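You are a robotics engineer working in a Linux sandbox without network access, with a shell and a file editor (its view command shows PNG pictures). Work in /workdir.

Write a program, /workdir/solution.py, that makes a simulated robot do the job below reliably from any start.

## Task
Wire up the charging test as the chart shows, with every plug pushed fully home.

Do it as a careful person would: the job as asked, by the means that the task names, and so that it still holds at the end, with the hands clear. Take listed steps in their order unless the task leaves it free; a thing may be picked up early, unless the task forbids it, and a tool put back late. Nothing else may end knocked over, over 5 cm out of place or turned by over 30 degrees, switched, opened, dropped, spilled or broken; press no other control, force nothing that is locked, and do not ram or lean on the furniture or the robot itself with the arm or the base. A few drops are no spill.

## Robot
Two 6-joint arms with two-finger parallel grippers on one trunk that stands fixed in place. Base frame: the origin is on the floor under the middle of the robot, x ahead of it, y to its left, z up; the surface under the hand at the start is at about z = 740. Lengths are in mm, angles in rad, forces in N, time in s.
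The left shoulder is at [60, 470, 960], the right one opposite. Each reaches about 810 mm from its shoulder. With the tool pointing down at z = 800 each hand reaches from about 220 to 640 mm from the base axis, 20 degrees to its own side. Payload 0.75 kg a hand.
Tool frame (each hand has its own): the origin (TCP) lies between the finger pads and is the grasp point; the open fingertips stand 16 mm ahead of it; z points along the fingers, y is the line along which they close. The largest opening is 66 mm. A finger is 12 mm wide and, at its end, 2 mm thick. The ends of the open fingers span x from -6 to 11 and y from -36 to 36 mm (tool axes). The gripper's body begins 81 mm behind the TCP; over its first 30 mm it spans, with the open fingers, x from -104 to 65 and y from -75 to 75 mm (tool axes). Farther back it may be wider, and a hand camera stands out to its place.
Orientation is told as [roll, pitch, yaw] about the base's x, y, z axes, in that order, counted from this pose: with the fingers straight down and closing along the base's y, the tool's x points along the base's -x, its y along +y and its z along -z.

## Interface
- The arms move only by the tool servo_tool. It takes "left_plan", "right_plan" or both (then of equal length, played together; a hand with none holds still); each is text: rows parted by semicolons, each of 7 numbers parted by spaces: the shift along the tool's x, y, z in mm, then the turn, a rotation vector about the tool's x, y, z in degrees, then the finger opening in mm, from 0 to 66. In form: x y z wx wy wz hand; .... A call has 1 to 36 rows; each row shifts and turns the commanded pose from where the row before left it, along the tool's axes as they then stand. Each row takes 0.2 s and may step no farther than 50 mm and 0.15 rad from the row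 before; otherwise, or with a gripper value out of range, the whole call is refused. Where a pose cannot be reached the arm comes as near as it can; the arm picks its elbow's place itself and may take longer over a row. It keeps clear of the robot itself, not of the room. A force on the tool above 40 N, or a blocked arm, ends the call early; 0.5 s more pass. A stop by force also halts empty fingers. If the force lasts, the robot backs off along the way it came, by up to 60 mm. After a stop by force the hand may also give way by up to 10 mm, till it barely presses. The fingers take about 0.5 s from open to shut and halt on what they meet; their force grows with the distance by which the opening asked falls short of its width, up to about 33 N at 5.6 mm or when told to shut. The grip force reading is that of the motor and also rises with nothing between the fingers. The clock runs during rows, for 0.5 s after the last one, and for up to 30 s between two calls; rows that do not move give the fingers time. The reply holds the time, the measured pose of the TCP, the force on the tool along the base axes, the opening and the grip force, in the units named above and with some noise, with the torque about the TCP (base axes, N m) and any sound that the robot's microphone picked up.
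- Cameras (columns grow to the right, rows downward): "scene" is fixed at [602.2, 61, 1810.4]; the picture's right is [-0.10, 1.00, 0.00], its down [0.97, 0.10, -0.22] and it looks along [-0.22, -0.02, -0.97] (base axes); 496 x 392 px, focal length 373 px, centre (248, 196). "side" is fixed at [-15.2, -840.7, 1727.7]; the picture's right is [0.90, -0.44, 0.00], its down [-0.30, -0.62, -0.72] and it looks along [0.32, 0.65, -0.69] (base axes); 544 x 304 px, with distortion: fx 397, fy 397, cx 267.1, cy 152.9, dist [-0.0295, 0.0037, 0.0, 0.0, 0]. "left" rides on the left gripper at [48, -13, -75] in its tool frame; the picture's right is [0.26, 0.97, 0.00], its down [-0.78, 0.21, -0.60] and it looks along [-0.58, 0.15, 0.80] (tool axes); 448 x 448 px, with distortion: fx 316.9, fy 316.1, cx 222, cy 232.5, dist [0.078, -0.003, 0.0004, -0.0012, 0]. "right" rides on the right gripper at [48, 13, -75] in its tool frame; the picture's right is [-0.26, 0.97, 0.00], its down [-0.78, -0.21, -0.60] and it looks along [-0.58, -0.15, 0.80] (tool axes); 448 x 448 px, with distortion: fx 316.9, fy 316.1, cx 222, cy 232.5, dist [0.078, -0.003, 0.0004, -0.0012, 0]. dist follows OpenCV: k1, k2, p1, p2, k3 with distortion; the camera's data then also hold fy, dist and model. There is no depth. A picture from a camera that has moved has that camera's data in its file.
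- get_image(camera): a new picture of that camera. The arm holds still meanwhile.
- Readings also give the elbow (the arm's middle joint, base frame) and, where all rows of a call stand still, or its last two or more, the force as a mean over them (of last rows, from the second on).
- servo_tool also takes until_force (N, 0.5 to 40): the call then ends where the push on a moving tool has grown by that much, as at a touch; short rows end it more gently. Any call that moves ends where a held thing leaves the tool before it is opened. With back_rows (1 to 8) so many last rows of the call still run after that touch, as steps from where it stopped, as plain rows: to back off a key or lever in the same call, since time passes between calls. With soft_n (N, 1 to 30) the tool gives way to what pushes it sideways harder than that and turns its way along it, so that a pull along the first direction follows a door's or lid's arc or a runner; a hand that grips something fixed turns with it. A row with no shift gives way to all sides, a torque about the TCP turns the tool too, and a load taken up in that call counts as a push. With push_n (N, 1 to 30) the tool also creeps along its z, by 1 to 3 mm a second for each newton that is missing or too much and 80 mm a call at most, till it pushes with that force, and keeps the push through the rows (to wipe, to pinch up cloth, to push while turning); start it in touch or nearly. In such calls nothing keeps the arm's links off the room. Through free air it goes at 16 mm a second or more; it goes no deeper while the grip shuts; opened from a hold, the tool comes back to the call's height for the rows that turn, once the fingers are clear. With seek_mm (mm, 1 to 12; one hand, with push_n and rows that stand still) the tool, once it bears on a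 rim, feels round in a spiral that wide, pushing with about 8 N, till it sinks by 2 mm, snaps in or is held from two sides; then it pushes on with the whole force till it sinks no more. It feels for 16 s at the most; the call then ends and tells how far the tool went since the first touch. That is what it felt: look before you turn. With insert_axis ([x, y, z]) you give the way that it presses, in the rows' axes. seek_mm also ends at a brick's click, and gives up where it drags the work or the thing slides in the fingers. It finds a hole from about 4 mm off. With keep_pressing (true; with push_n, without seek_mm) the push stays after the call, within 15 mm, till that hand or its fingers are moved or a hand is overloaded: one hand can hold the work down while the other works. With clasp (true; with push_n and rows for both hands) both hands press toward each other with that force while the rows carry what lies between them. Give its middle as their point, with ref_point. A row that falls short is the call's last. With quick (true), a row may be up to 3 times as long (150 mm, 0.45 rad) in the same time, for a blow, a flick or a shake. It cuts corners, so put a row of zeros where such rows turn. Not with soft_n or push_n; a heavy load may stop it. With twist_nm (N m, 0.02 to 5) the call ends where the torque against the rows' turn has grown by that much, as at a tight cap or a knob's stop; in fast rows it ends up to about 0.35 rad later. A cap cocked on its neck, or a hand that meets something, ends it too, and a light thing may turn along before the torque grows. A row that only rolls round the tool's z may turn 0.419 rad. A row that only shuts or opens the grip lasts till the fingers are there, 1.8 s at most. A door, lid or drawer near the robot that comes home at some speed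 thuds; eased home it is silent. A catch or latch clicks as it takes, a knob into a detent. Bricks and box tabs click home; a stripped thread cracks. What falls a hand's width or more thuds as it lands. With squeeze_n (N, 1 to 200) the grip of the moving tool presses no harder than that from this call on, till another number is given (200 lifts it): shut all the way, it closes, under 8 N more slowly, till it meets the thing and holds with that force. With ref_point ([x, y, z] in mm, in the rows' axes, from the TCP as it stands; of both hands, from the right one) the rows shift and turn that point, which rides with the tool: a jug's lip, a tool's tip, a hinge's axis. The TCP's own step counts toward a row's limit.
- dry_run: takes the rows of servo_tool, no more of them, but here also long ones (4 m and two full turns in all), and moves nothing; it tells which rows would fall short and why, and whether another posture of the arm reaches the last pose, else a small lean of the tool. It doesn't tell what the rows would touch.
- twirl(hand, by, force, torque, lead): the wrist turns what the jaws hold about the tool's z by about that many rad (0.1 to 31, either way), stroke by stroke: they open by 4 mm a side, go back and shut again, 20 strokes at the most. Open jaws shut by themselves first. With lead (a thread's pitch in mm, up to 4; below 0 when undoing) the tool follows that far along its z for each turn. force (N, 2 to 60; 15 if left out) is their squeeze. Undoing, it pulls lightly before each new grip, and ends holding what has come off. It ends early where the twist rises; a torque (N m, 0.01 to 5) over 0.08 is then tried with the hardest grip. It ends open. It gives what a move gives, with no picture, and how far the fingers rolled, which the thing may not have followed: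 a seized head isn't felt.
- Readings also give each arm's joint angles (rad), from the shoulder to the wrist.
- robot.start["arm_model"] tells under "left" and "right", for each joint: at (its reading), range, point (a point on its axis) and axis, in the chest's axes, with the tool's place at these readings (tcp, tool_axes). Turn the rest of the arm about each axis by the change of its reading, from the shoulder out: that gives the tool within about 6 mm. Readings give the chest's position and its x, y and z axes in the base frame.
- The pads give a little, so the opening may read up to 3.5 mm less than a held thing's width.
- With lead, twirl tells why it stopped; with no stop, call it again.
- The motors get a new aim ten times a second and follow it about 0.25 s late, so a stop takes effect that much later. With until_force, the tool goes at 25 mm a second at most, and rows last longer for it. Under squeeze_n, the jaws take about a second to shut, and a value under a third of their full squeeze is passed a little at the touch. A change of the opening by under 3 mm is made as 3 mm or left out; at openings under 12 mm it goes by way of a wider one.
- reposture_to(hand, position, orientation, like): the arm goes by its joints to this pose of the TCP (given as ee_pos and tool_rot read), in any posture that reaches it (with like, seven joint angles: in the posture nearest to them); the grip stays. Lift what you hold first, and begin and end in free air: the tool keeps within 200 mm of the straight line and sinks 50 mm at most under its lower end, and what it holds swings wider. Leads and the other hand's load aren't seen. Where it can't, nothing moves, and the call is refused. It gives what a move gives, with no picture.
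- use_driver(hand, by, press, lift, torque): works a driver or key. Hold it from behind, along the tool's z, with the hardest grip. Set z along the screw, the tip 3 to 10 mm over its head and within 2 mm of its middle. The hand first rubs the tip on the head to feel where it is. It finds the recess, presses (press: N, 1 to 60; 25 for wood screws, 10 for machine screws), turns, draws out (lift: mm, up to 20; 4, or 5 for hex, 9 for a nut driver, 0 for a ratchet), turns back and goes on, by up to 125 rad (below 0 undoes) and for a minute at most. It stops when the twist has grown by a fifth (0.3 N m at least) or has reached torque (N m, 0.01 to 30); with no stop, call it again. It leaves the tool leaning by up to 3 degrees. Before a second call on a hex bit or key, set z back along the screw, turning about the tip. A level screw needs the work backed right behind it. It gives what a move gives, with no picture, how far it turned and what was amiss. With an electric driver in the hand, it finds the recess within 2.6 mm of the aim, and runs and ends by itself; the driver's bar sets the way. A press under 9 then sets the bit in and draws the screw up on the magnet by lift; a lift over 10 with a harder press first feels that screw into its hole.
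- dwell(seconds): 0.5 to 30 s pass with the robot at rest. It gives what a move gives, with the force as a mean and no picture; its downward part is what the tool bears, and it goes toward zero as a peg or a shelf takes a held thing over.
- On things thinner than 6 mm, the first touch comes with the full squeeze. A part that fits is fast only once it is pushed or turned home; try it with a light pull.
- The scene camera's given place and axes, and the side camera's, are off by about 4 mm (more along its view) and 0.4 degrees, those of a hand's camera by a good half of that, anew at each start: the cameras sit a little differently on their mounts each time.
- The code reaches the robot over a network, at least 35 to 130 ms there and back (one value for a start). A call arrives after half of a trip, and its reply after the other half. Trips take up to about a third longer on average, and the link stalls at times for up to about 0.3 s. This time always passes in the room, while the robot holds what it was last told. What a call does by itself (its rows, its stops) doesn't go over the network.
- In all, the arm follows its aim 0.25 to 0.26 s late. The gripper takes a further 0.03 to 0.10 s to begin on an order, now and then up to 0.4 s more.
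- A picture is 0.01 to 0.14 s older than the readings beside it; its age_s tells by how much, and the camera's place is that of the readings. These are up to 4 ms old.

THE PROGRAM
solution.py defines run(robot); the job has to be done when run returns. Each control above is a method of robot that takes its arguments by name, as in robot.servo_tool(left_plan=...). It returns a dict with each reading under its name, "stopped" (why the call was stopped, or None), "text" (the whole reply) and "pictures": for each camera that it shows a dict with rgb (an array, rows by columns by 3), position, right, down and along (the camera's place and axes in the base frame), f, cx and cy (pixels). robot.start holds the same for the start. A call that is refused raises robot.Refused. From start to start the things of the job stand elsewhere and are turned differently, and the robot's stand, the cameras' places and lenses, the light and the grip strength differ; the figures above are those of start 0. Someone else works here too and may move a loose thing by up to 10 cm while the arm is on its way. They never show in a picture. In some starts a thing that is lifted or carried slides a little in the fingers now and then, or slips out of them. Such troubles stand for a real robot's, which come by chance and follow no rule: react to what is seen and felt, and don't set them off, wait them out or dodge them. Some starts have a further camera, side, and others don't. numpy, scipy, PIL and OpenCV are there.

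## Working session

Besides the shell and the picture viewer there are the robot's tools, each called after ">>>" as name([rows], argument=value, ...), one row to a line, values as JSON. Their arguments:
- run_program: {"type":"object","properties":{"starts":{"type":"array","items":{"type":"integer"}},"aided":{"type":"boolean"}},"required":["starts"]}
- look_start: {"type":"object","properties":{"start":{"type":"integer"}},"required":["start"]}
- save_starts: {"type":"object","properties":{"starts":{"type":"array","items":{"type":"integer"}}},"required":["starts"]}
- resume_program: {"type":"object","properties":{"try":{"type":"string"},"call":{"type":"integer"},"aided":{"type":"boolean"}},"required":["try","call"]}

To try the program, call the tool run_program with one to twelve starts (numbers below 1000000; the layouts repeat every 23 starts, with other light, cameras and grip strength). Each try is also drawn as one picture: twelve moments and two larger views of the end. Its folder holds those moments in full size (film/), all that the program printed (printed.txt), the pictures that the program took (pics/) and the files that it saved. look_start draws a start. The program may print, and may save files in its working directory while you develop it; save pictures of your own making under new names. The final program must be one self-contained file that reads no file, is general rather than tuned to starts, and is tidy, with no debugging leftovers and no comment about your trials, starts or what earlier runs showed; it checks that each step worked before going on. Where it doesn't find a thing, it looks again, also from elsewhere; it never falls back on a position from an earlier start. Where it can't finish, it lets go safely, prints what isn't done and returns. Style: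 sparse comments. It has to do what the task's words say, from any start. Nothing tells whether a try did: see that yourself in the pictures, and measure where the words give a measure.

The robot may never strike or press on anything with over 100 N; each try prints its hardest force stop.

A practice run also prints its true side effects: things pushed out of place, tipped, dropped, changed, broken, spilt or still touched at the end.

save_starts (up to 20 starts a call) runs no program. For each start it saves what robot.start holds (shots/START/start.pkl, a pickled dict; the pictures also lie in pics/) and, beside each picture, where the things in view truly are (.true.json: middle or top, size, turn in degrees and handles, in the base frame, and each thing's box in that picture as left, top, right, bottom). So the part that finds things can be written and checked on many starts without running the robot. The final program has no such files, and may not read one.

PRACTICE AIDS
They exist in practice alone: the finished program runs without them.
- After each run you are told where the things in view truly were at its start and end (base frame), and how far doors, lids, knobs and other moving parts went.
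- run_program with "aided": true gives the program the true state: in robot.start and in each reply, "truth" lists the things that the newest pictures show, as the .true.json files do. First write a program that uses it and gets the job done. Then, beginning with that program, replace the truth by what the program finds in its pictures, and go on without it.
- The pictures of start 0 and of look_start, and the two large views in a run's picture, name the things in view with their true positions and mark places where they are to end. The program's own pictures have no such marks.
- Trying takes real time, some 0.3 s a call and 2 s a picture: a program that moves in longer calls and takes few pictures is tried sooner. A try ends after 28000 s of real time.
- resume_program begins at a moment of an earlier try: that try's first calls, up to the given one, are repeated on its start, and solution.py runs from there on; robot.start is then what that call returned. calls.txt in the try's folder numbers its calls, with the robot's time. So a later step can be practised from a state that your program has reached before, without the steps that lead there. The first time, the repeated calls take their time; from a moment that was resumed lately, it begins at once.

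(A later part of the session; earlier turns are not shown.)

```bash
cd /workdir && cat src/c_arm.py
```

```text
# ---------------------------------------------------------------- the robot

BENCH_Z, DECK_X, CRUISE, OPEN = 740.0, 170.0, 135.0, 66.0
BODY = np.array(list(itertools.product(np.linspace(-104, 65, 7), np.linspace(-75, 75, 9), (-81, -111))))
FINGER_HULL = np.array([a + (b - a) * u for solid in finger_solids(0.4)
                        for a, b in itertools.combinations(solid, 2) for u in (0, 0.25, 0.5, 0.75)])


def raised(pose):
    return at_height(pose, max(pose[0][2], CRUISE))


class Linkage:
    """Kinematics of one arm in the base frame: two links and a ball wrist."""
    JOINTS = [0, 1, 3, 4, 5, 6]

    def __init__(self, model, chest):
        at, points, axes, self.limits = (np.array(model[k])[self.JOINTS] for k in ("at", "point", "axis", "range"))
        self.shoulder, self.spin = chest + points[1], np.sign(axes[0, 2])
        self.axes = np.array([self.spin * EZ, EY, EY, self.spin * EZ, EY, self.spin * EZ])
        self.links = np.zeros((6, 3))
        self.links[1] = (points[2] - points[1]) @ turn(self.spin * at[0]) @ rod(EY * at[1]) * [1, 0, 1]
        self.links[[2, 4], 2] = norm(points[4] - points[2]), norm(model["tcp"] - points[4])

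    def unfold(self, q):
        p, R, points, axes = self.shoulder, np.eye(3), [], []
        for axis, link, angle in zip(self.axes, self.links, q):
            points.append(p)
            axes.append(R @ axis)
            R = R @ rod(axis * angle)
            p = p + R @ link
        return (p, R), np.array(points), np.array(axes)

    def forward(self, q):
        return self.unfold(q)[0]

    def levers(self, q):
        pose, points, axes = self.unfold(q)
        return np.cross(axes, pose[0] - points)

    def weight(self, q):
        """A measure of the torque that the arm's own weight puts on each joint."""
        (_, R), points, axes = self.unfold(q)
        masses = np.array([points[1:3].mean(0), points[[2, 4]].mean(0), points[4] + 80 * R[:, 2]])
        borne = np.arange(3) >= np.array([0, 0, 1, 2, 2, 2])[:, None]
        return (np.cross(axes[:, None], masses - points[:, None])[..., 2] * borne) @ [1, 1, 1.5] / 1000

    def postures(self, pose):
        """The joint angles that reach the pose, with the wrist bent either way."""
        upper, fore, hand = norm(self.links[[1, 2, 4]])
        w = pose[0] - hand * pose[1][:, 2] - self.shoulder
        bend = math.atan2(self.links[1, 0], self.links[1, 2])
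        elbow = math.acos(np.clip((w @ w - upper ** 2 - fore ** 2) / (2 * upper * fore), -1, 1))
        swing = math.atan2(w[1], w[0])
        dip = math.atan2(norm(w[:2]), w[2]) - math.atan2(fore * math.sin(elbow), upper + fore * math.cos(elbow))
        M = (turn(swing) @ rod(EY * (dip + elbow))).T @ pose[1]
        q = np.array([swing, dip - bend, elbow + bend, math.atan2(M[1, 2], M[0, 2]),
                      math.acos(np.clip(M[2, 2], -1, 1)), math.atan2(M[2, 1], -M[2, 0])])
        q[[0, 3, 5]] *= self.spin
        return [q, wrap(q * [1, 1, 1, 1, -1, 1] + [0, 0, 0, math.pi, 0, math.pi])]

    def room(self, q):
        """How far a posture is from joint limits, a stretched elbow and a straight wrist."""
        return min((q - self.limits[:, 0]).min(), (self.limits[:, 1] - q).min(), q[2] - 0.35, abs(q[4]) - 0.04)


class Arm:
    """Moves one arm along true poses, leading each joint by its friction."""
    # per joint: sag by weight, friction without and by weight, and the scatter of where it stops
    SAG, PLAY, LOADED, SCATTER = np.array([[0, 17.8, 17.7, 79, 35, 0], [4.7, 2.6, 5.5, 3, 1.4, 5.9],
                                           [0, 9.4, 6.2, 5, 23, 0], [3.8, 2.8, 5.2, 9.4, 3.4, 10.7]]) / 1000
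    STIFFNESS = np.array([80.0, 225.0, 225.0, 47.0, 78.0, 10.0])

    def __init__(self, cell, name, start):
        self.cell, self.name, self.side = cell, name, 1 if name == "left" else -1
        self.links, self.q = Linkage(start["arm_model"][name], np.array(start["chest position"])), np.zeros(6)
        self.read(start)
        self.opening = min(self.width, OPEN)
        self.restart()
        self.backdrop = View(start["pictures"][name])
        self.mount = self.nominal_mount = chain(inverse(self.links.forward(self.q)), self.backdrop.pose)

    def find_camera(self, view):
        """Fits the camera's mount to the open fingers; returns by how much that corrects it.

        The dark fingers stand out best where each pixel is the brightest of several pictures.
        """
        self.backdrop.soft = np.maximum(self.backdrop.soft, view.soft)
        before, (mount, share) = self.mount, find_mount(self.backdrop, self.nominal_mount, self.width)
        log("mount", self.name, "%.2f" % share, show(gap(mount, before)))  #D
        if share < 0.7:
            return math.inf
        self.mount = mount
        return norm(placed(PINCH, inverse(mount)) - placed(PINCH, inverse(before)))

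    def read(self, reply):
        get = lambda key: np.array(reply[f"{self.name}_{key}"], float)
        pose = get("ee_pos"), Rotation.from_euler("xyz", get("tool_rot")).as_matrix() @ TOOL_DOWN
        angles = get("joint angles")[Linkage.JOINTS]
        before, self.q = self.q, min(self.links.postures(pose), key=lambda q: norm(q - angles))
        self.width, self.force = float(get("width")), get("contact_force")
        return np.abs(self.q - before).max()

    def restart(self, aim=None):
        """Takes up the robot's commanded posture: the given one, or else the one it has sagged from."""
        self.aim = self.q + self.SAG * self.links.weight(self.q) if aim is None else aim
        self.load, self.bias, self.doubt = np.zeros(6), np.zeros(6), np.full(6, 0.008 if aim is None else 0.0015) ** 2

    def friction(self, q):
        """The middle and half the width of the band in which a joint's aim may lie without moving it."""
        weight = self.links.weight(q)
        return q + self.bias + self.SAG * weight, self.PLAY + self.LOADED * np.abs(weight)

    def pose(self):
        return self.cell.belief.tool(self, self.q)

    def postures(self, pose):
        return self.cell.belief.postures(self, pose)

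    def give(self):
        """How the tool yields to a force along x, per mm along x."""
        levers = self.links.levers(self.q) @ self.cell.belief.bench()[1]
        way = levers.T @ (levers[:, 0] / self.STIFFNESS)
        return way / way[0]

    def line(self, poses, step=35.0, q=None):
        """Joint angles along straight lines through the poses."""
        q = self.q if q is None else q
        here, path = self.cell.belief.tool(self, q), []
        for pose in poses:
            d = gap(pose, here)
            count = max(1, math.ceil(max(norm(d[:3]) / step, norm(d[3:]) / 0.11)))
            for i in range(1, count + 1):
                q = q + wrap(self.postures(nudged(here, d * i / count))[int(q[4] < 0)] - q)
                path.append(q)
            here = pose
        return path

    def ease(self, poses, q=None):
        """The least room that the joints have on the straight way through the poses."""
        path = [self.q if q is None else q, *self.line(poses, 25.0, q)]
        return min(*map(self.links.room, path[1:]), (0.9 - np.abs(np.diff(path, axis=0)).max()) / 2)

    def move(self, *poses, step=35.0, rest=0, push=0.0, ramp=0, learn=True):
        """Follows the poses. Over ramp more rows the tool builds up a push in N along x, or first drops it."""
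        start, path = self.q, self.line(poses, step)
        load = self.links.levers(path[-1]) @ self.cell.belief.bench()[1][:, 0] * push / self.STIFFNESS / 1000
        middle, play = self.friction(start)
        last, lead, way, aims = start, np.clip((self.aim - self.load - middle) / play, -1, 1), np.zeros(6), []
        loads = list(np.linspace(self.load, load, ramp + 1)[1:])
        rows = [(q, self.load) for q in path] + [(path[-1], a) for a in loads] if push else \
            [(start, a) for a in loads] + [(q, load) for q in path]
        for q, extra in rows:
            moving = np.abs(q - last) > 0.0003
            way, last = np.where(moving, np.sign(q - last), way), np.where(moving, q, last)
            middle, play = self.friction(q)
            aims.append(middle + play * np.where(way, way, lead) + extra)
        free, self.load = learn and not (push or self.load.any()), rows[-1][1]
        reply = self.send(aims, rest)
        if free and not reply["stopped"] and norm(self.force) < 14 and np.abs(self.aim - self.q).max() < 0.12:
            self.learn(way, self.q - start)
        return reply

    def learn(self, way, travel):
        """Follows the lasting part of what the joints fall short by."""
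        middle, play = self.friction(self.q)
        error = self.aim - middle - way * play
        telling = (way * travel > 0.001) | (way * error > 0)
        self.doubt += 0.002 ** 2 * min(np.abs(travel).max() + 0.05, 1)
        self.doubt += telling * np.maximum(error ** 2 - 9 * (self.doubt + self.SCATTER ** 2), 0)
        gain = telling * self.doubt / (self.doubt + self.SCATTER ** 2)
        self.bias, self.doubt = np.clip(self.bias + gain * error, -0.08, 0.08), self.doubt * (1 - gain)

    def send(self, aims, rest=0):
        """Plays joint aims as rows of tool steps."""
        here, rows = self.links.forward(self.aim), []
        for aim in aims:
            goal = self.links.forward(aim)
            d = gap(goal, here)
            count = max(1, math.ceil(max(norm(d[:3]) / 48, norm(d[3:]) / 0.14)))
            for i in range(count):
                R = nudged(here, d * i / count)[1]
                rows.append([*(R.T @ d[:3] / count), *np.degrees(R.T @ d[3:] / count), self.opening])
            here, self.aim = goal, aim
        rows += [[0] * 6 + [self.opening]] * rest
        for i in range(0, len(rows), 36):
            plan = "; ".join(" ".join(f"{v:.3f}" for v in row) for row in rows[i:i + 36])
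            reply = self.cell.call("servo_tool", **{self.name + "_plan": plan})
            if reply["stopped"]:
                self.restart()
                break
        return reply

    def swing(self, q, splits=2):
        """Goes to a posture joint by joint through free air, in shorter hops if need be."""
        position, R = self.links.forward(q)
        try:
            reply = self.cell.call("reposture_to", hand=self.name, position=position.tolist(), like=np.insert(q, 2, 0).tolist(),
                                   orientation=Rotation.from_matrix(R @ TOOL_DOWN).as_euler("xyz").tolist())
            self.restart(None if reply["stopped"] else q)
        except self.cell.robot.Refused:
            log("REFUSED", splits, self.q, q)  #D
            if not splits:
                raise Trouble("the arm finds no way to change its posture")
            halfway = (self.q + q) / 2
            halfway[4] = math.copysign(max(abs(halfway[4]), 0.3), halfway[4])
            self.swing(halfway, splits - 1)
            self.swing(q, splits - 1)

    def travel(self, pose, q=None):
        """Goes over everything on the bench to a pose, arriving in posture q."""
        way = [raised(self.pose()), raised(pose)]
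        q = max(self.postures(way[1]), key=self.links.room) if q is None else q
        if self.ease(way) > 0.08 and norm(self.line(way)[-1] - q) < 0.2:
            return self.move(*way, pose, step=45, rest=1)
        if self.pose()[0][2] < CRUISE - 10:
            self.move(way[0])
        self.swing(q)
        return self.move(pose, rest=1)

    def park(self):
        pose = chain(inverse(self.cell.belief.bench()), (np.array([290, 400 * self.side, BENCH_Z + 220]), lean(0)))
        if norm(pose[0] - self.pose()[0]) > 40:
            self.opening = OPEN
            self.travel(pose, self.postures(pose)[0])

    def grip(self, opening):
        self.opening = opening
        return self.send([], 2)

    def settle(self, pose, point=PINCH, within=0.5, tries=5, axes=(1, 1, 1)):
        """Corrects the pose till the given point of the tool is close to its place."""
        for left in range(tries, -1, -1):
            here = self.pose()
            miss = norm((pose[0] + pose[1] @ point - here[0] - here[1] @ point) * axes)
            if (miss < within and norm(gap(pose, here)[3:]) < 0.025) or not left:
                return miss
            self.move(pose)


class Belief:
    """Kalman filter for the bench, the phones, and each arm's joint offsets, camera mount and flex."""
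    ROW, PHONE = slice(0, 4), slice(4, 13)
    OFFSET = {"left": slice(13, 19), "right": slice(31, 37)}
    MOUNT = {"left": slice(19, 25), "right": slice(37, 43)}
    FLEX = {"left": slice(25, 31), "right": slice(43, 49)}
    FLEXING = spread(0.45, 0.2)

    def __init__(self, row):
        arm = np.r_[np.radians([1.2, 0.8, 0.8, 3, 2, 3]), spread(0.3, 0.25), self.FLEXING]
        self.x = np.r_[row, np.zeros(45)]
        self.doubt = np.diag(np.r_[10, 10, 3, 0.02, np.tile([3, 1, 0.01], 3), arm, arm] ** 2)

    def bench(self, x=None):
        x = self.x if x is None else x
        return x[:3], turn(x[3])

    def phones(self):
        return self.x[self.PHONE].reshape(3, 3)

    def solids(self):
        solids = SOLIDS.copy()
        solids[3:, :, 0] += self.phones()[:, :1]
        return solids

    def socket(self, name):
        _, y, part = SOCKETS[name]
        dx, dy, yaw = self.phones()[part - 1] if part else np.zeros(3)
        return np.array([dx, y + dy, SOCKET_Z - (0.2 if part else 0)]), turn(yaw)

    def tool(self, arm, q, x=None):
        x = self.x if x is None else x
        pose = nudged(arm.links.forward(q + x[self.OFFSET[arm.name]]), x[self.FLEX[arm.name]])
        return chain(inverse(self.bench(x)), pose)

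    def postures(self, arm, pose):
        true = arm.links.postures(nudged(chain(self.bench(), pose), -self.x[self.FLEX[arm.name]]))
        return [q - self.x[self.OFFSET[arm.name]] for q in true]

    def mount(self, arm, x=None):
        return nudged(arm.mount, (self.x if x is None else x)[self.MOUNT[arm.name]])

    def camera(self, arm, x=None):
        return chain(self.tool(arm, arm.q, x), self.mount(arm, x))

    def travelled(self, arm, angle):
        """What a picture told about the arm's flex fades as the arm moves on."""
        i, keep = self.FLEX[arm.name], math.exp(-angle / 0.15)
        self.x[i] *= keep
        self.doubt[i] *= keep
        self.doubt[:, i] *= keep
        self.doubt[i, i] += np.diag(self.FLEXING ** 2) * (1 - keep ** 2)

    def loosen(self, part, sigma):
        i = 1 + 3 * part + np.arange(3)
        self.doubt[i, i] += np.square(sigma)

    def motion(self, view, arm):
        """How the camera's pose follows the state."""
        view.pose = self.camera(arm)
        J = np.zeros((6, len(self.x)))
        for i in np.r_[self.ROW, self.OFFSET[arm.name], self.MOUNT[arm.name], self.FLEX[arm.name]]:
            J[:, i] = gap(self.camera(arm, self.x + np.eye(len(self.x))[i] * 1e-4), view.pose) / 1e-4
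        return J

    def slopes(self, view, motion, points, parts):
        """How the pixels of landmarks follow the state: points by picture axes by state."""
        pull = view.slopes(points)
        J = np.concatenate([-pull, np.cross(pull, (points - view.pose[0])[:, None])], 2) @ motion
        for part, y in enumerate(PHONES.values(), 1):
            i, j = parts == part, 1 + 3 * part
            swing = np.cross(EZ, points[i] - EY * y - [*self.phones()[part - 1, :2], 0])
            J[i, :, j:j + 2] = pull[i, :, :2]
            J[i, :, j + 2] = np.einsum("nkj,nj->nk", pull[i], swing)
        return J

    def visible(self, view):
        points, tangents = MARKS.placed(self.phones())
        uv, normals = view.edges(points, tangents)
        ray = view.pose[0] - points
        ok = view.shows(uv) & ((unit(ray) * MARKS.facing).sum(1) > 0.12) & (-ray @ view.pose[1][:, 2] > 20)
        size = view.focal[0] / norm(ray)
        ok &= (size > 0.75) | (MARKS.part > 0) | (MARKS.weight < 1) | (MARKS.step.sum(1) > 0)
        i = np.flatnonzero(ok)
        i = i[~hidden(points[i], view.pose[0], self.solids())]
        return i, points[i], uv[i], normals[i]

    def follow_phones(self, view):
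        """Looks for each phone along its cradle; tells whether one has slid."""
        field, i, slid = view.gradients(), self.visible(view)[0], False
        points, tangents = MARKS.placed(self.phones())
        for part in (1, 2, 3):
            own = i[MARKS.part[i] == part]
            shifts, scores = np.arange(-45, 3, 0.5) - self.phones()[part - 1, 0], []
            if len(own) < 40:
                continue
            for shift in np.r_[0, shifts]:
                uv, normals = view.edges(points[own] + EX * shift, tangents[own])
                seen = [view.sample(uv[None], field[..., k:k + 3])[0] * normals[:, k // 3, None] for k in (0, 3)]
                scores.append((sum(seen) * MARKS.step[own]).sum(1) @ (np.abs(tangents[own, 1]) * view.shows(uv)))
            shift = shifts[np.argmax(scores[1:])]
            if abs(shift) > 1.5 and max(scores) > max(1.3 * scores[0], 0.12 * len(own)):
                self.x[1 + 3 * part] += shift
                self.loosen(part, [1.5, 0.5, 0.005])
                log("PHONE", part, len(own), shift, scores[0], max(scores))  #D
                slid = True
        return slid

    def absorb(self, view, arm):
        """Fits the landmarks to a picture; returns the share of them that was found."""
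        first, prior = self.x.copy(), np.linalg.inv(self.doubt)
        motion = self.motion(view, arm)

        def update(J, error, weight):
            H = J.T @ (J * weight[:, None]) + prior
            return H, np.linalg.solve(H, J.T @ (weight * error) - prior @ (self.x - first))

        i, points, uv, normals = self.visible(view)
        if len(i) < 20:
            return 0.0
        J = self.slopes(view, motion, points, MARKS.part[i])
        blur = np.sqrt(np.median(np.einsum("nkj,nkj->nk", J @ self.doubt, J).max(1)))
        if blur > 3:
            wide = blur > 8
            goal = view.slide(uv, normals, MARKS.step[i], int(min(3 * blur + 8, 70)),
                              np.radians([-7.5, -5, -2.5, 0, 2.5, 5, 7.5] if wide else [0]),
                              (0.92, 0.96, 1, 1.04, 1.08) if wide else (1,))
            self.x = self.x + update(J.reshape(2 * len(i), -1), (goal - uv).ravel(), np.full(2 * len(i), 1 / len(i)))[1]
        share = 0.0
        for reach in (7, 5, 4, 3, 2, 2, 1.5) if blur > 3 else (4, 3, 2, 1.5):
            motion = self.motion(view, arm)
            i, points, uv, normals = self.visible(view)
            if len(i) < 20:
                share = 0.0
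                break
            offset, weight = view.seek(uv, normals, MARKS.step[i], reach)
            J = np.einsum("nk,nkj->nj", normals, self.slopes(view, motion, points, MARKS.part[i]))
            error, trust = offset, MARKS.weight[i] * weight * min(3, 250 / len(i))
            for _ in range(3):
                H, d = update(J, offset, robust(trust, error, reach))
                error = offset - J @ d
            self.x = self.x + d
            share = float(((np.abs(error) < 0.8) & (weight > 0.2)).mean())
        if share < 0.7: log("absorb", arm.name, "n", len(i), "blur %.1f share %.2f" % (blur, share))  #D
        if share > 0.45:
            self.doubt = np.linalg.inv(H)
        else:
            self.x = first
        view.pose = self.camera(arm)
        view.marks = i  #D
        return share


class Cell:
    """The robot with what is known about its surroundings."""

    def __init__(self, robot):
        self.robot, self.belief = robot, Belief([0, 0, BENCH_Z, 0])
        self.arms = {name: Arm(self, name, robot.start) for name in HANDS}
        self.active, self.seated, self.snaps, self.pops = None, set(), 0, 0

    def call(self, tool, **arguments):
        reply = getattr(self.robot, tool)(**arguments)
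        if "left_ee_pos" in reply:
            for arm in self.arms.values():
                self.belief.travelled(arm, arm.read(reply))
        heard = " ".join(line for line in reply["text"].splitlines() if line.startswith("heard"))
        self.snaps += "snap" in heard
        self.pops += "pop" in heard
        record(self, tool, arguments, reply)  #D
        return reply

    def picture(self, camera):
        return View(self.call("get_image", camera=camera)["pictures"][camera])

    def frame(self, arm, view):
        """Gives a hand's picture its pose and hides the fingers."""
        view.pose = self.belief.mount(arm)
        for solid in finger_solids(arm.width):
            view.cover(solid, 4)
        view.pose = self.belief.camera(arm)
        return view

    def absorb(self, view, arm):
        """Refines the calibration with a hand's picture, if it shows the devices."""
        share = self.belief.absorb(view, arm)
        if share > 0.45 and self.belief.follow_phones(view):
            share = self.belief.absorb(view, arm)
        return share

    def look(self, arm):
        view = self.frame(arm, self.picture(arm.name))
        self.absorb(view, arm)
        return view

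    def take_turn(self, arm):
        self.active = arm
        for other in self.arms.values():
            if other is not arm:
                other.park()

    def plug_in(self, socket):
        kind = SOCKETS[socket][0]
        return Plug(kind, chain(self.belief.socket(socket), (-EX * PLUGS[kind][0][0], np.eye(3))), socket=socket)

    def solids(self, without=None):
        """Boxes around the devices and the plugs that sit in them."""
        return np.array([*self.belief.solids(), *(self.plug_in(s).solid() for s in self.seated if s != without)])

    def clear(self, arm, pose, opening, without=None):
        """Whether the open hand keeps off the bench, the devices and the robot's deck."""
        fingers = placed(FINGER_HULL + np.sign(FINGER_HULL) * EY * opening / 2, pose)
        base, body = chain(self.belief.bench(), pose), placed(BODY, pose)
        wrist = backed(base, arm.links.links[4, 2])[0] - arm.links.shoulder
        return body[:, 2].min() > 5 and placed(BODY, base)[:, 0].min() > DECK_X and norm(wrist[:2]) > 150 and \
            not within(np.r_[body, fingers], self.solids(without), 2.0).any()
```

```bash
cd /workdir && cat src/d_find.py
```

```text
# ---------------------------------------------------------------- finding things

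def find_row(view, floor):
    """How well the coloured devices match a picture, and the bench's place (x, y, z, yaw) in the base frame."""
    cell, (red, green, blue) = 4.0, np.moveaxis(view.soft, 2, 0)
    red, blue = (c / np.median(c / (green + 1)) for c in (red, blue))
    tints = {"red": red - 2 * green + np.minimum(blue, green), "green": green - np.maximum(red, blue),
             "yellow": np.minimum(red, green) - blue - np.abs(red - green), "blue": blue - 0.5 * (red + green)}
    level = np.maximum(np.maximum(red, green), blue) + 25
    xs, ys = np.arange(0, 1100, cell), np.arange(-1000, 1000, cell)
    uv = view.project(np.stack([*np.meshgrid(xs, ys, indexing="ij"), np.full((len(xs), len(ys)), floor + 45)], -1))
    maps = {k: np.clip(view.sample(uv, (t / level).astype(np.float32)) / 0.15 - 0.3, 0, 1) * view.shows(uv)
            for k, t in tints.items()}
    tops = [(k, 74, y, 74, 36) for k, y in PHONES.items()] + [("blue", 42, -218, 42, 42)]
    best = (-np.inf, None)
    for yaw in np.radians(np.arange(-30, 31, 2.0)):
        local = np.stack(np.meshgrid(np.arange(-90, 91), np.arange(-110, 111), indexing="ij"), -1) * cell
        local, total = local @ turn(yaw)[:2, :2], 0
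        for colour, x, y, a, b in tops:
            out = (np.abs(local - [x, y]) - [a, b]).max(-1)
            rim, around = (out < 0) & (out > -9), (out > 5) & (out < 18)
            kernel = (rim / rim.sum() - around / around.sum()).astype(np.float32)
            total = total + cv2.filter2D(maps[colour], -1, kernel, borderType=cv2.BORDER_CONSTANT) / len(tops)
        i, j = np.unravel_index(total.argmax(), total.shape)
        if total[i, j] > best[0]:
            best = float(total[i, j]), np.array([xs[i], ys[j], floor, yaw])
    return best


def sharpness(view, points):
    """Pixels per mm on the bench in the worst direction, less for a slanting look."""
    J = view.slopes(points)[..., :2]
    squares, area = (J * J).sum((-1, -2)) / 2, J[..., 0, 0] * J[..., 1, 1] - J[..., 0, 1] * J[..., 1, 0]
    least = np.sqrt(np.maximum(squares - np.sqrt(np.maximum(squares ** 2 - area ** 2, 0)), 0))
    return least * unit(view.pose[0] - points)[..., 2] * view.shows(view.project(points))


def choose_stations(cell, height):
    """Few hand poses whose pictures together show the bench in front of the devices: (arm, pose, y in view)."""
    cells = np.array([[x, y, 0.0] for x in range(-290, 10, 20) for y in range(-480, 461, 20)] +
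                     [[x, y + d, SOCKET_Z] for _, y, _ in SOCKETS.values() for x in (-35, -15, 5) for d in (-15, 0, 15)] * 2)
    options = []
    for arm in cell.arms.values():
        view = cell.frame(arm, View(cell.robot.start["pictures"][arm.name]))
        view.free = cv2.erode(view.free, np.ones((21, 21), np.uint8), borderValue=0)
        for x, y, tilt, yaw in itertools.product((-280, -220, -160, -100), range(-120, 481, 40), (-20, -8, 4, 16),
                                                 np.radians([0, -30, -60, -90])):
            pose = np.array([x, y * arm.side, height]), lean(tilt, yaw * arm.side)
            if arm.links.room(arm.postures(pose)[0]) > 0.2:
                view.pose = chain(pose, cell.belief.mount(arm))
                options.append((arm, pose, np.sqrt(np.clip((sharpness(view, cells) - 0.35) / 0.45, 0, 1))))
    gains, chosen = np.array([option[2] for option in options]), []

    def best(others):
        return int(np.maximum(gains, gains[others].max(0, initial=0)).sum(1).argmax())

    while len(chosen) < 10 and gains[chosen].max(0, initial=0).mean() < 0.99:
        chosen.append(best(chosen))
        for i in 2 * list(range(len(chosen))):
            chosen[i] = best(chosen[:i] + chosen[i + 1:])
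    log("stations", len(options), [(options[i][0].name, options[i][1][0]) for i in chosen], gains[chosen].max(0).mean())  #D
    stations = [(*options[i][:2], cells[gains[i] > 0.9, 1].mean()) for i in chosen]
    return sorted(stations, key=lambda s: (s[0].name, s[1][0][1] * s[0].side))


class Layer:
    """One picture laid flat on the bench, a cell per mm: how orange, how dark and how sharply seen."""
    CORNER, EXTENT = np.array([-360.0, -560.0]), (400, 1120)

    def __init__(self, view, solids):
        cells = np.dstack([np.moveaxis(np.indices(self.EXTENT), 0, -1) + self.CORNER, np.full(self.EXTENT, 3.0)])
        uv, coarse, self.view = view.project(cells), cells[2::4, 2::4], view
        behind = hidden(coarse.reshape(-1, 3), view.pose[0], solids + [[-3] * 3, [3] * 3]) | within(coarse.reshape(-1, 3), solids, 3)
        maps = np.dstack([sharpness(view, coarse), behind.reshape(coarse.shape[:2])])
        sharp, behind = np.moveaxis(cv2.resize(maps, self.EXTENT[::-1]), 2, 0)
        seen = view.shows(uv) & (behind < 0.5)
        self.quality = cv2.GaussianBlur(sharp, (0, 0), 6).astype(np.float32) * seen
        flat = view.sample(uv, view.soft)
        bare = flat[seen & (cells[..., 0] > -250)]
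        white = np.median(bare, 0) + 1 if len(bare) else np.ones(3, np.float32)
        view.soft, flat = view.soft * white.mean() / white, flat * white.mean() / white
        grey = np.where(seen, flat.max(2), 0)
        around = cv2.morphologyEx(grey, cv2.MORPH_CLOSE, np.ones((25, 25), np.uint8))
        self.orange = np.clip(orange(flat) / (flat[..., 0] + 20) / 0.28 - 0.2, 0, 1) * seen
        off_bench = np.clip(3 - 4 * around / white.mean(), 0, 0.6)
        self.dark = np.clip((around - grey) / (around + white.mean()) / 0.25 - 0.3, off_bench, 1) * seen * (1 - self.orange)
        self.flat = flat  #D

    @classmethod
    def index(cls, points):
        i = np.clip((points[..., :2] - cls.CORNER).round().astype(int), 0, np.array(cls.EXTENT) - 1)
        return i[..., 0], i[..., 1]

    def behind(self, points):
        """The cells that lie behind these points as the camera sees them."""
        eye = self.view.pose[0]
        return self.index(points + (points - eye) * (points[..., 2:] - 3) / (eye[2] - points[..., 2:]))

    def strangers(self, plug):
        """A map that is 1 where something other than this plug and its cord shows, 0 where nothing does, else NaN."""
        own = np.zeros(self.EXTENT, np.uint8)
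        body, cord = (np.array(self.behind(points), np.int32).T[:, ::-1].copy()
                      for points in (plug_corners(plug.kind, plug.pose, 1.2), plug.cord[:45]))
        cv2.fillConvexPoly(own, cv2.convexHull(body), 1)
        cv2.polylines(own, [cord], False, 1, 7)
        cv2.polylines(own, [cord[:4]], False, 1, 10)
        nose = self.behind(placed(np.array([plug.half * EX, (plug.half + plug.nose) * EX]), plug.pose))
        cv2.polylines(own, [np.array(nose, np.int32).T[:, ::-1].copy()], False, 1, round(2 * plug.half[1]))
        shows = np.maximum(self.orange * (1 if plug.kind == "round" else 1 - own), (self.dark - 0.33) * (1 - own))
        shows = cv2.dilate((shows > 0.3).astype(np.float32), np.ones((3, 3), np.uint8))
        return np.where((self.quality < 0.3) | (own > shows), np.nan, shows)


class Plug:
    def __init__(self, kind, pose, score=1.0, socket=None):
        self.kind, self.pose, self.score, self.socket = kind, pose, score, socket
        self.cord = self.mate = None
        self.half, _, self.nose = PLUGS[kind]

    def tail(self):
        return self.pose[0] - self.pose[1][:, 0] * self.half[0]

    def upright(self):
        return abs(self.pose[1][2, 2]) > 0.7

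    def level(self):
        return self.pose[0], turn(heading(self.pose[1]))

    def across(self):
        return 2 * self.half[1 if self.upright() else 2]

    def near(self, other):
        alike = (self.kind == "round") == (other.kind == "round")
        return alike and norm(self.pose[0] - other.pose[0]) < 8 and self.pose[1][:, 0] @ other.pose[1][:, 0] > 0.8

    def solid(self):
        return np.array([self.pose[0] - self.half, self.pose[0] + self.half])

    def curl(self):
        """The angle by which the cord turns to the left on its way from this plug."""
        dx, dy, _ = np.diff(self.cord, axis=0).T
        return wrap(np.diff(np.arctan2(dy, dx))).sum()


def contrast(view, kind, pose):
    """How well a plug's outline parts its colour from the surroundings, from 0 to 1."""
    uv, normals = view.edges(*plug_outline(view, kind, pose))
    ok, size = view.shows(uv), view.focal[0] / norm(pose[0] - view.pose[0])
    if ok.mean() < 0.4:
        return 0.0
    inner, outer, far = (view.sample((uv + normals * d)[None, ok], view.soft)[0]
                         for d in (0.8 + 0.5 * size, -0.8 - 0.5 * size, -2 - 3 * size))
    if kind == "round":
        core = view.sample(view.project(placed(np.mgrid[-13:13:3, -2:3:2, 0:1].reshape(3, -1).T, pose))[None], view.soft)[0]
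        filled = np.clip(4 - 5 * np.percentile(core.mean(1), 80) / np.percentile(far.mean(1) + 1, 70), 0, 1)
        step = np.minimum((outer.mean(1) - inner.mean(1)) / (0.45 * np.median(far) + 5), filled)
    else:
        step = (orange(inner) / (inner[:, 0] + 20) - np.maximum(orange(outer) / (outer[:, 0] + 20), 0)) / 0.22
    return float(np.clip(step, 0, 1).mean())


def identify(view, kind, place, yaw, slack=2.0, search=0):
    """The plug of a kind, lying flat or on its side, that best explains the picture at a place."""
    found, R = [], np.kron(np.eye(2), turn(yaw))
    doubt = R @ np.diag(spread([slack, slack, 0.6], [2, 0.8, 8]) ** 2) @ R.T
    for roll in (0,) if kind == "round" else (0, 1):
        pose = np.r_[place[:2], PLUGS[kind][0][2 - roll]], turn(yaw) @ rod(EX * roll * math.pi / 2)
        pose = fit_plug(view, kind, pose, doubt, (5, 4, 3, 2, 2) if search else (3, 2, 2), search)[0]
        found.append(Plug(kind, pose, contrast(view, kind, pose) * (1 - 0.1 * roll)))
    return max(found, key=lambda plug: plug.score)


def cheapest_pairs(costs, count, missing):
    """The cheapest choice of count pairs (row, column) in which no index occurs twice."""
    @functools.lru_cache(None)
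    def solve(free, left):
        if not left or len(free) < 2:
            return missing * left, ()
        options = [solve(free[1:], left)]
        for j in free[1:]:
            pair = min((free[0], j), (j, free[0]), key=lambda p: costs[p])
            if costs[pair] < missing:
                total, rest = solve(tuple(k for k in free[1:] if k != j), left - 1)
                options.append((total + costs[pair], (pair, *rest)))
        return min(options)

    return solve(tuple(range(len(costs))), count)


class Survey:
    """The loose plugs on the bench and the cords between them, from pictures taken above it."""
    LENGTH, STEP = 296.0, 3.0

    def __init__(self, layers):
        self.layers, self.quality = layers, np.array([layer.quality for layer in layers])
        self.colours = {False: np.array([layer.orange for layer in layers]), True: np.array([layer.dark for layer in layers])}
        best = self.quality.argmax(0)[None]
        self.mosaic = {black: np.take_along_axis(maps, best, 0)[0] for black, maps in self.colours.items()}
        self.clutter = np.maximum(*self.mosaic.values())

    def blobs(self, black):
        """Places and headings of things shaped like a plug with a cord at one end."""
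        grid = np.moveaxis(np.indices((81, 81)), 0, -1) - 40.0
        best, yaws = np.zeros((2, *Layer.EXTENT), np.float32)
        for side, yaw in itertools.product((8,) if black else (11, 8), np.radians(np.arange(0, 360, 10))):
            x, y = np.moveaxis(grid @ turn(yaw)[:2, :2], 2, 0)
            y = np.abs(y)
            zones = [(1.0, (np.abs(x) < 13) & (y < side - 4)), (-0.6, (np.abs(x) < 13) & (y > side) & (y < side + 4)),
                     (0.15, (x < -17) & (x > -30) & (y < 1.5)), (-0.25, (x < -18) & (x > -26) & (y > 5) & (y < 9)),
                     (-0.3 - 0.35 * black, (x > 17 + 10 * black) & (x < 23 + 17 * black) & (y < 4))]
            score = cv2.filter2D(self.mosaic[black], -1, sum(w * z / z.sum() for w, z in zones).astype(np.float32))
            yaws[score > best], best = yaw, np.maximum(best, score)
        best[:, Layer.index(EY * BENCH_EDGE)[1]:] = 0
        peaks = np.argwhere((best > 0.55) & (best == cv2.dilate(best, np.ones((17, 17), np.uint8))))
        peaks = sorted(map(tuple, peaks), key=lambda p: -best[p])[:18]
        return [(p + Layer.CORNER, float(yaws[p])) for p in peaks]

    def candidates(self, kinds, closer):
        """For each thing that may be a plug, what it would be as either end of a lead; closer looks overrule."""
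        found = []
        for place, yaw in self.blobs("round" in kinds):
            cells = Layer.index(place + oval(0, 0, 16, 16))
            view = max(self.layers, key=lambda layer: layer.quality[cells].min() + layer.quality[cells].mean()).view
            ends = [identify(view, kind, place, yaw) for kind in kinds]
            if max(end.score for end in ends) > 0.45 and all(norm(ends[0].pose[0] - other[0].pose[0]) > 9 for other in found):
                found.append([next((seen for was, seen in closer if was.kind == end.kind and was.near(end)), end) for end in ends])
            log("   candidate", place, round(math.degrees(yaw)), [(round(p.score, 2), p.upright()) for p in ends])  #D
        return found

    def cord_at(self, points, z, black):
        """How much the pictures speak for a cord at these places and this height."""
        eyes = np.array([layer.view.pose[0] for layer in self.layers])[:, None]
        flat = points + (points - eyes[..., :2]) * (z - 3) / (eyes[..., 2:] - z)
        cells = np.arange(len(eyes))[:, None], *Layer.index(flat)
        weight = self.quality[cells] ** 8
        return ((self.colours[black][cells] * weight).sum(0) + 0.6e-5) / (weight.sum(0) + 1e-5)

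    def trace(self, plug, ends):
        """The best smooth cord of the right length from a plug to each of the ends: its cost and its points."""
        bends = np.radians([-24, -16, -10, -5, 0, 5, 10, 16, 24])
        place, way, cost = plug.tail()[None, :2], np.array([heading(plug.pose[1]) + math.pi]), np.zeros(1)
        rise, trail, best = plug.pose[0][2] - 4, [], []
        for length in np.arange(self.STEP, self.LENGTH + 40, self.STEP):
            z = 3 + rise * math.cos(min(length / 130, 1) * math.pi / 2) ** 2
            way = (way[:, None] + bends).ravel()
            place = np.repeat(place, len(bends), 0) + self.STEP * np.c_[np.cos(way), np.sin(way)]
            cost = (cost[:, None] + 5 * bends ** 2).ravel()
            order = np.argsort(cost)
            cell = np.c_[place / 1.5, way / 0.17][order].round().astype(int) @ [1000000, 1000, 1]
            keep = order[np.unique(cell, return_index=True)[1]]
            cost[keep] += 2 * (1 - self.cord_at(place[keep], z, plug.kind == "round")) ** 2
            keep = keep[np.argsort(cost[keep])[:1500]]
            keep = keep[cost[keep] < cost[keep[0]] + 16]
            place, way, cost = place[keep], way[keep], cost[keep]
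            trail.append((place, z, keep // len(bends)))
            short = (length - self.LENGTH + 0.25 * rise) / (8 if plug.socket else 4)
            if len(trail) == 45:
                best = [(min(50 + cost[0], 70), len(trail), 0)] * len(ends)
            for i, end in enumerate(ends if length > 200 else ()):
                total = cost + (norm(place - end.tail()[:2]) / 2.5) ** 2 + (wrap(way - heading(end.pose[1])) / 0.3) ** 2
                best[i] = min(best[i], (total.min() + 8 * math.log(1 + short ** 2 / 8), len(trail), total.argmin()))
        cords = []
        for _, count, i in best:
            points = []
            for places, z, parents in trail[count - 1::-1]:
                points.append([*places[i], z])
                i = parents[i]
            cords.append(np.array([plug.tail(), *points[::-1]]))
        return [option[0] for option in best], cords

    def leads(self, kinds, count, seated, memory):
        """Pairs the plugs up by their cords and by what is remembered; gives (end, end, margin) for each lead.

        A plug whose other end is not found gets a stand-in of score 0 where its cord is lost.
        """
        ends = [[plug if plug.kind == kind else None for kind in kinds] for plug in seated] + self.candidates(kinds, memory.closer)
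        plugs = [max(filter(None, options), key=lambda plug: plug.score) for options in ends]
        traces = [self.trace(plug, plugs) for plug in plugs]
        cords = np.array([trace[0] for trace in traces]).reshape(len(plugs), len(plugs))
        cords[:, :len(seated)] = cords[:len(seated)].T - 40
        cords[:len(seated)] = cords[:, :len(seated)].T
        costs, doubts = np.full(cords.shape, np.inf), memory.doubts(plugs)
        for i, j in itertools.permutations(range(len(ends)), 2):
            a, b = ends[i][0], ends[j][1]
            if a and b and not (a.socket and b.socket) and norm(a.tail() - b.tail()) < self.LENGTH:
                costs[i, j] = (cords[i, j] + cords[j, i]) / 2 + 30 * (2 - a.score - b.score) + doubts[i, j]
        total, chosen = cheapest_pairs(costs, count, 75)
        leads = []
        for i, j in chosen:
            others, a, b = costs.copy(), ends[i][0], ends[j][1]
            others[i, j] = others[j, i] = np.inf
            a.cord, b.cord = traces[i][1][j], traces[j][1][i]
            a.mate, b.mate = b, a
            for end in (a, b):
                if end.socket and len(end.cord) > 60:
                    end.mate.cord = end.cord[::-1]
            leads.append((a, b, cheapest_pairs(others, count, 75)[0] - total))
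            log("  lead", *[(p.socket or p.pose[0][:2].round(), round(math.degrees(heading(p.pose[1]))), round(p.score, 2)) for p in (a, b)], "cost %.0f margin %.0f" % (costs[i, j], leads[-1][2]))  #D
        singles = [i for i, plug in enumerate(plugs) if i not in itertools.chain(*chosen) and plug.score > 0.6]
        for i in sorted(singles, key=lambda i: -plugs[i].score)[:max(count - len(leads), sum(i < len(seated) for i in singles))]:
            plug, first = plugs[i], plugs[i] is ends[i][0]
            plug.cord, plug.mate = traces[i][1][i], Plug(kinds[first], (traces[i][1][i][-1], np.eye(3)), 0.0)
            plug.mate.cord, plug.mate.mate = plug.cord[::-1], plug
            leads.append((plug, plug.mate, 0) if first else (plug.mate, plug, 0))
            log("  single", plug.kind, plug.socket or plug.pose[0][:2].round(), round(plug.score, 2))  #D
        sketch(self, leads)  #D
        return leads

    def litter(self, plug, hoisted):
        """A map of the area in square mm of other plugs and cords near each cell, once this plug is taken away."""
        clutter, lines = self.clutter.copy(), [(plug.cord[:None if hoisted else 30], 7)]
        lines += [(np.array([end.tail(), 2 * end.pose[0] - end.tail()]), 19) for end in (plug, plug.mate)[:1 + hoisted]]
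        for line, width in lines:
            cv2.polylines(clutter, [np.array(Layer.index(line), np.int32).T[:, ::-1].copy()], False, 0, width)
        return cv2.GaussianBlur(clutter, (0, 0), 20) * 2 * math.pi * 20 ** 2


class Memory:
    """What earlier surveys, closer looks and the robot's own moves tell about the leads."""

    def __init__(self):
        self.leads, self.closer, self.laid = [], [], {}

    def keep(self, found):
        sure = [(a, b) for a, b, margin in found if margin > 8]
        self.leads = sure + [old for old in self.leads if not any(a.near(b) for a in old for b in itertools.chain(*sure))]

    def doubts(self, plugs):
        """What speaks against each two of these plugs being the ends of one lead."""
        doubts = np.zeros((len(plugs), len(plugs)))
        for old in self.leads:
            places = [np.array([plug.near(end) for plug in plugs]) for end in old]
            if all(map(any, places)):
                doubts += np.array([0, 10, -8])[sum(place | place[:, None] for place in places)]
        for (i, first), (j, other) in itertools.permutations(enumerate(plugs), 2):
            if first.socket in self.laid:
                doubts[[i, j], [j, i]] -= 20 * math.exp(-(norm(other.pose[0] - self.laid[first.socket]) / 35) ** 2)
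        return doubts


class Surroundings:
    """The space near a plug that other plugs and cords may take up: what no picture shows to be empty."""

    def __init__(self, survey, plug, seated):
        points = np.mgrid[-130:131:2, -130:131:2, 2:56:2].reshape(3, -1).T + at_height(plug.pose, 0)[0]
        aloft = sum((norm(points - other.tail()) < 170 for other in seated), np.zeros(len(points)))
        points = points[(points[:, 0] < -3) & ((points[:, 2] < 11) | (aloft > 0))]
        shown = np.zeros(len(points), bool)
        for layer in sorted(survey.layers, key=lambda layer: -layer.quality[Layer.index(plug.pose[0])]):
            state = layer.strangers(plug)[layer.behind(points)]
            points, shown = points[state != 0], (shown | (state == 1))[state != 0]
        stub = np.mgrid[-45:31:2, -2:3:2, -4:3:2].reshape(3, -1).T
        self.points = np.vstack([points[shown], *(other.tail() + stub for other in seated)])
        self.weights = 0.025 + 0.04 * ((self.points[:, 0] > -75) & (self.points[:, 2] > 15))

    def in_jaws(self, tool, width, opening):
        """About how many mm of cord the fingers would meet as they come in along their axis and shut."""
        x, y, z = placed(self.points, inverse(tool)).T
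        depth, y = PINCH[2] - z, np.abs(y)
        swept = (depth > -2) & (depth < 55) & (np.abs(x - PINCH[0] + 0.085 * depth) < 6 + 0.29 * depth)
        return self.weights @ (swept & (y < opening / 2 + 2.5 + 0.435 * depth) & ((y > width / 2 - 2) | (depth < 8)))

    def over(self, plug, pose):
        """About how many mm of cord lie over a plug that is to be lifted from this pose."""
        x, y, z = placed(self.points, inverse(pose)).T
        return self.weights @ ((x > -plug.half[0] - 8) & (x < plug.half[0] + plug.nose + 3) & (np.abs(y) < plug.half[1] + 3) & (z > 0))
```

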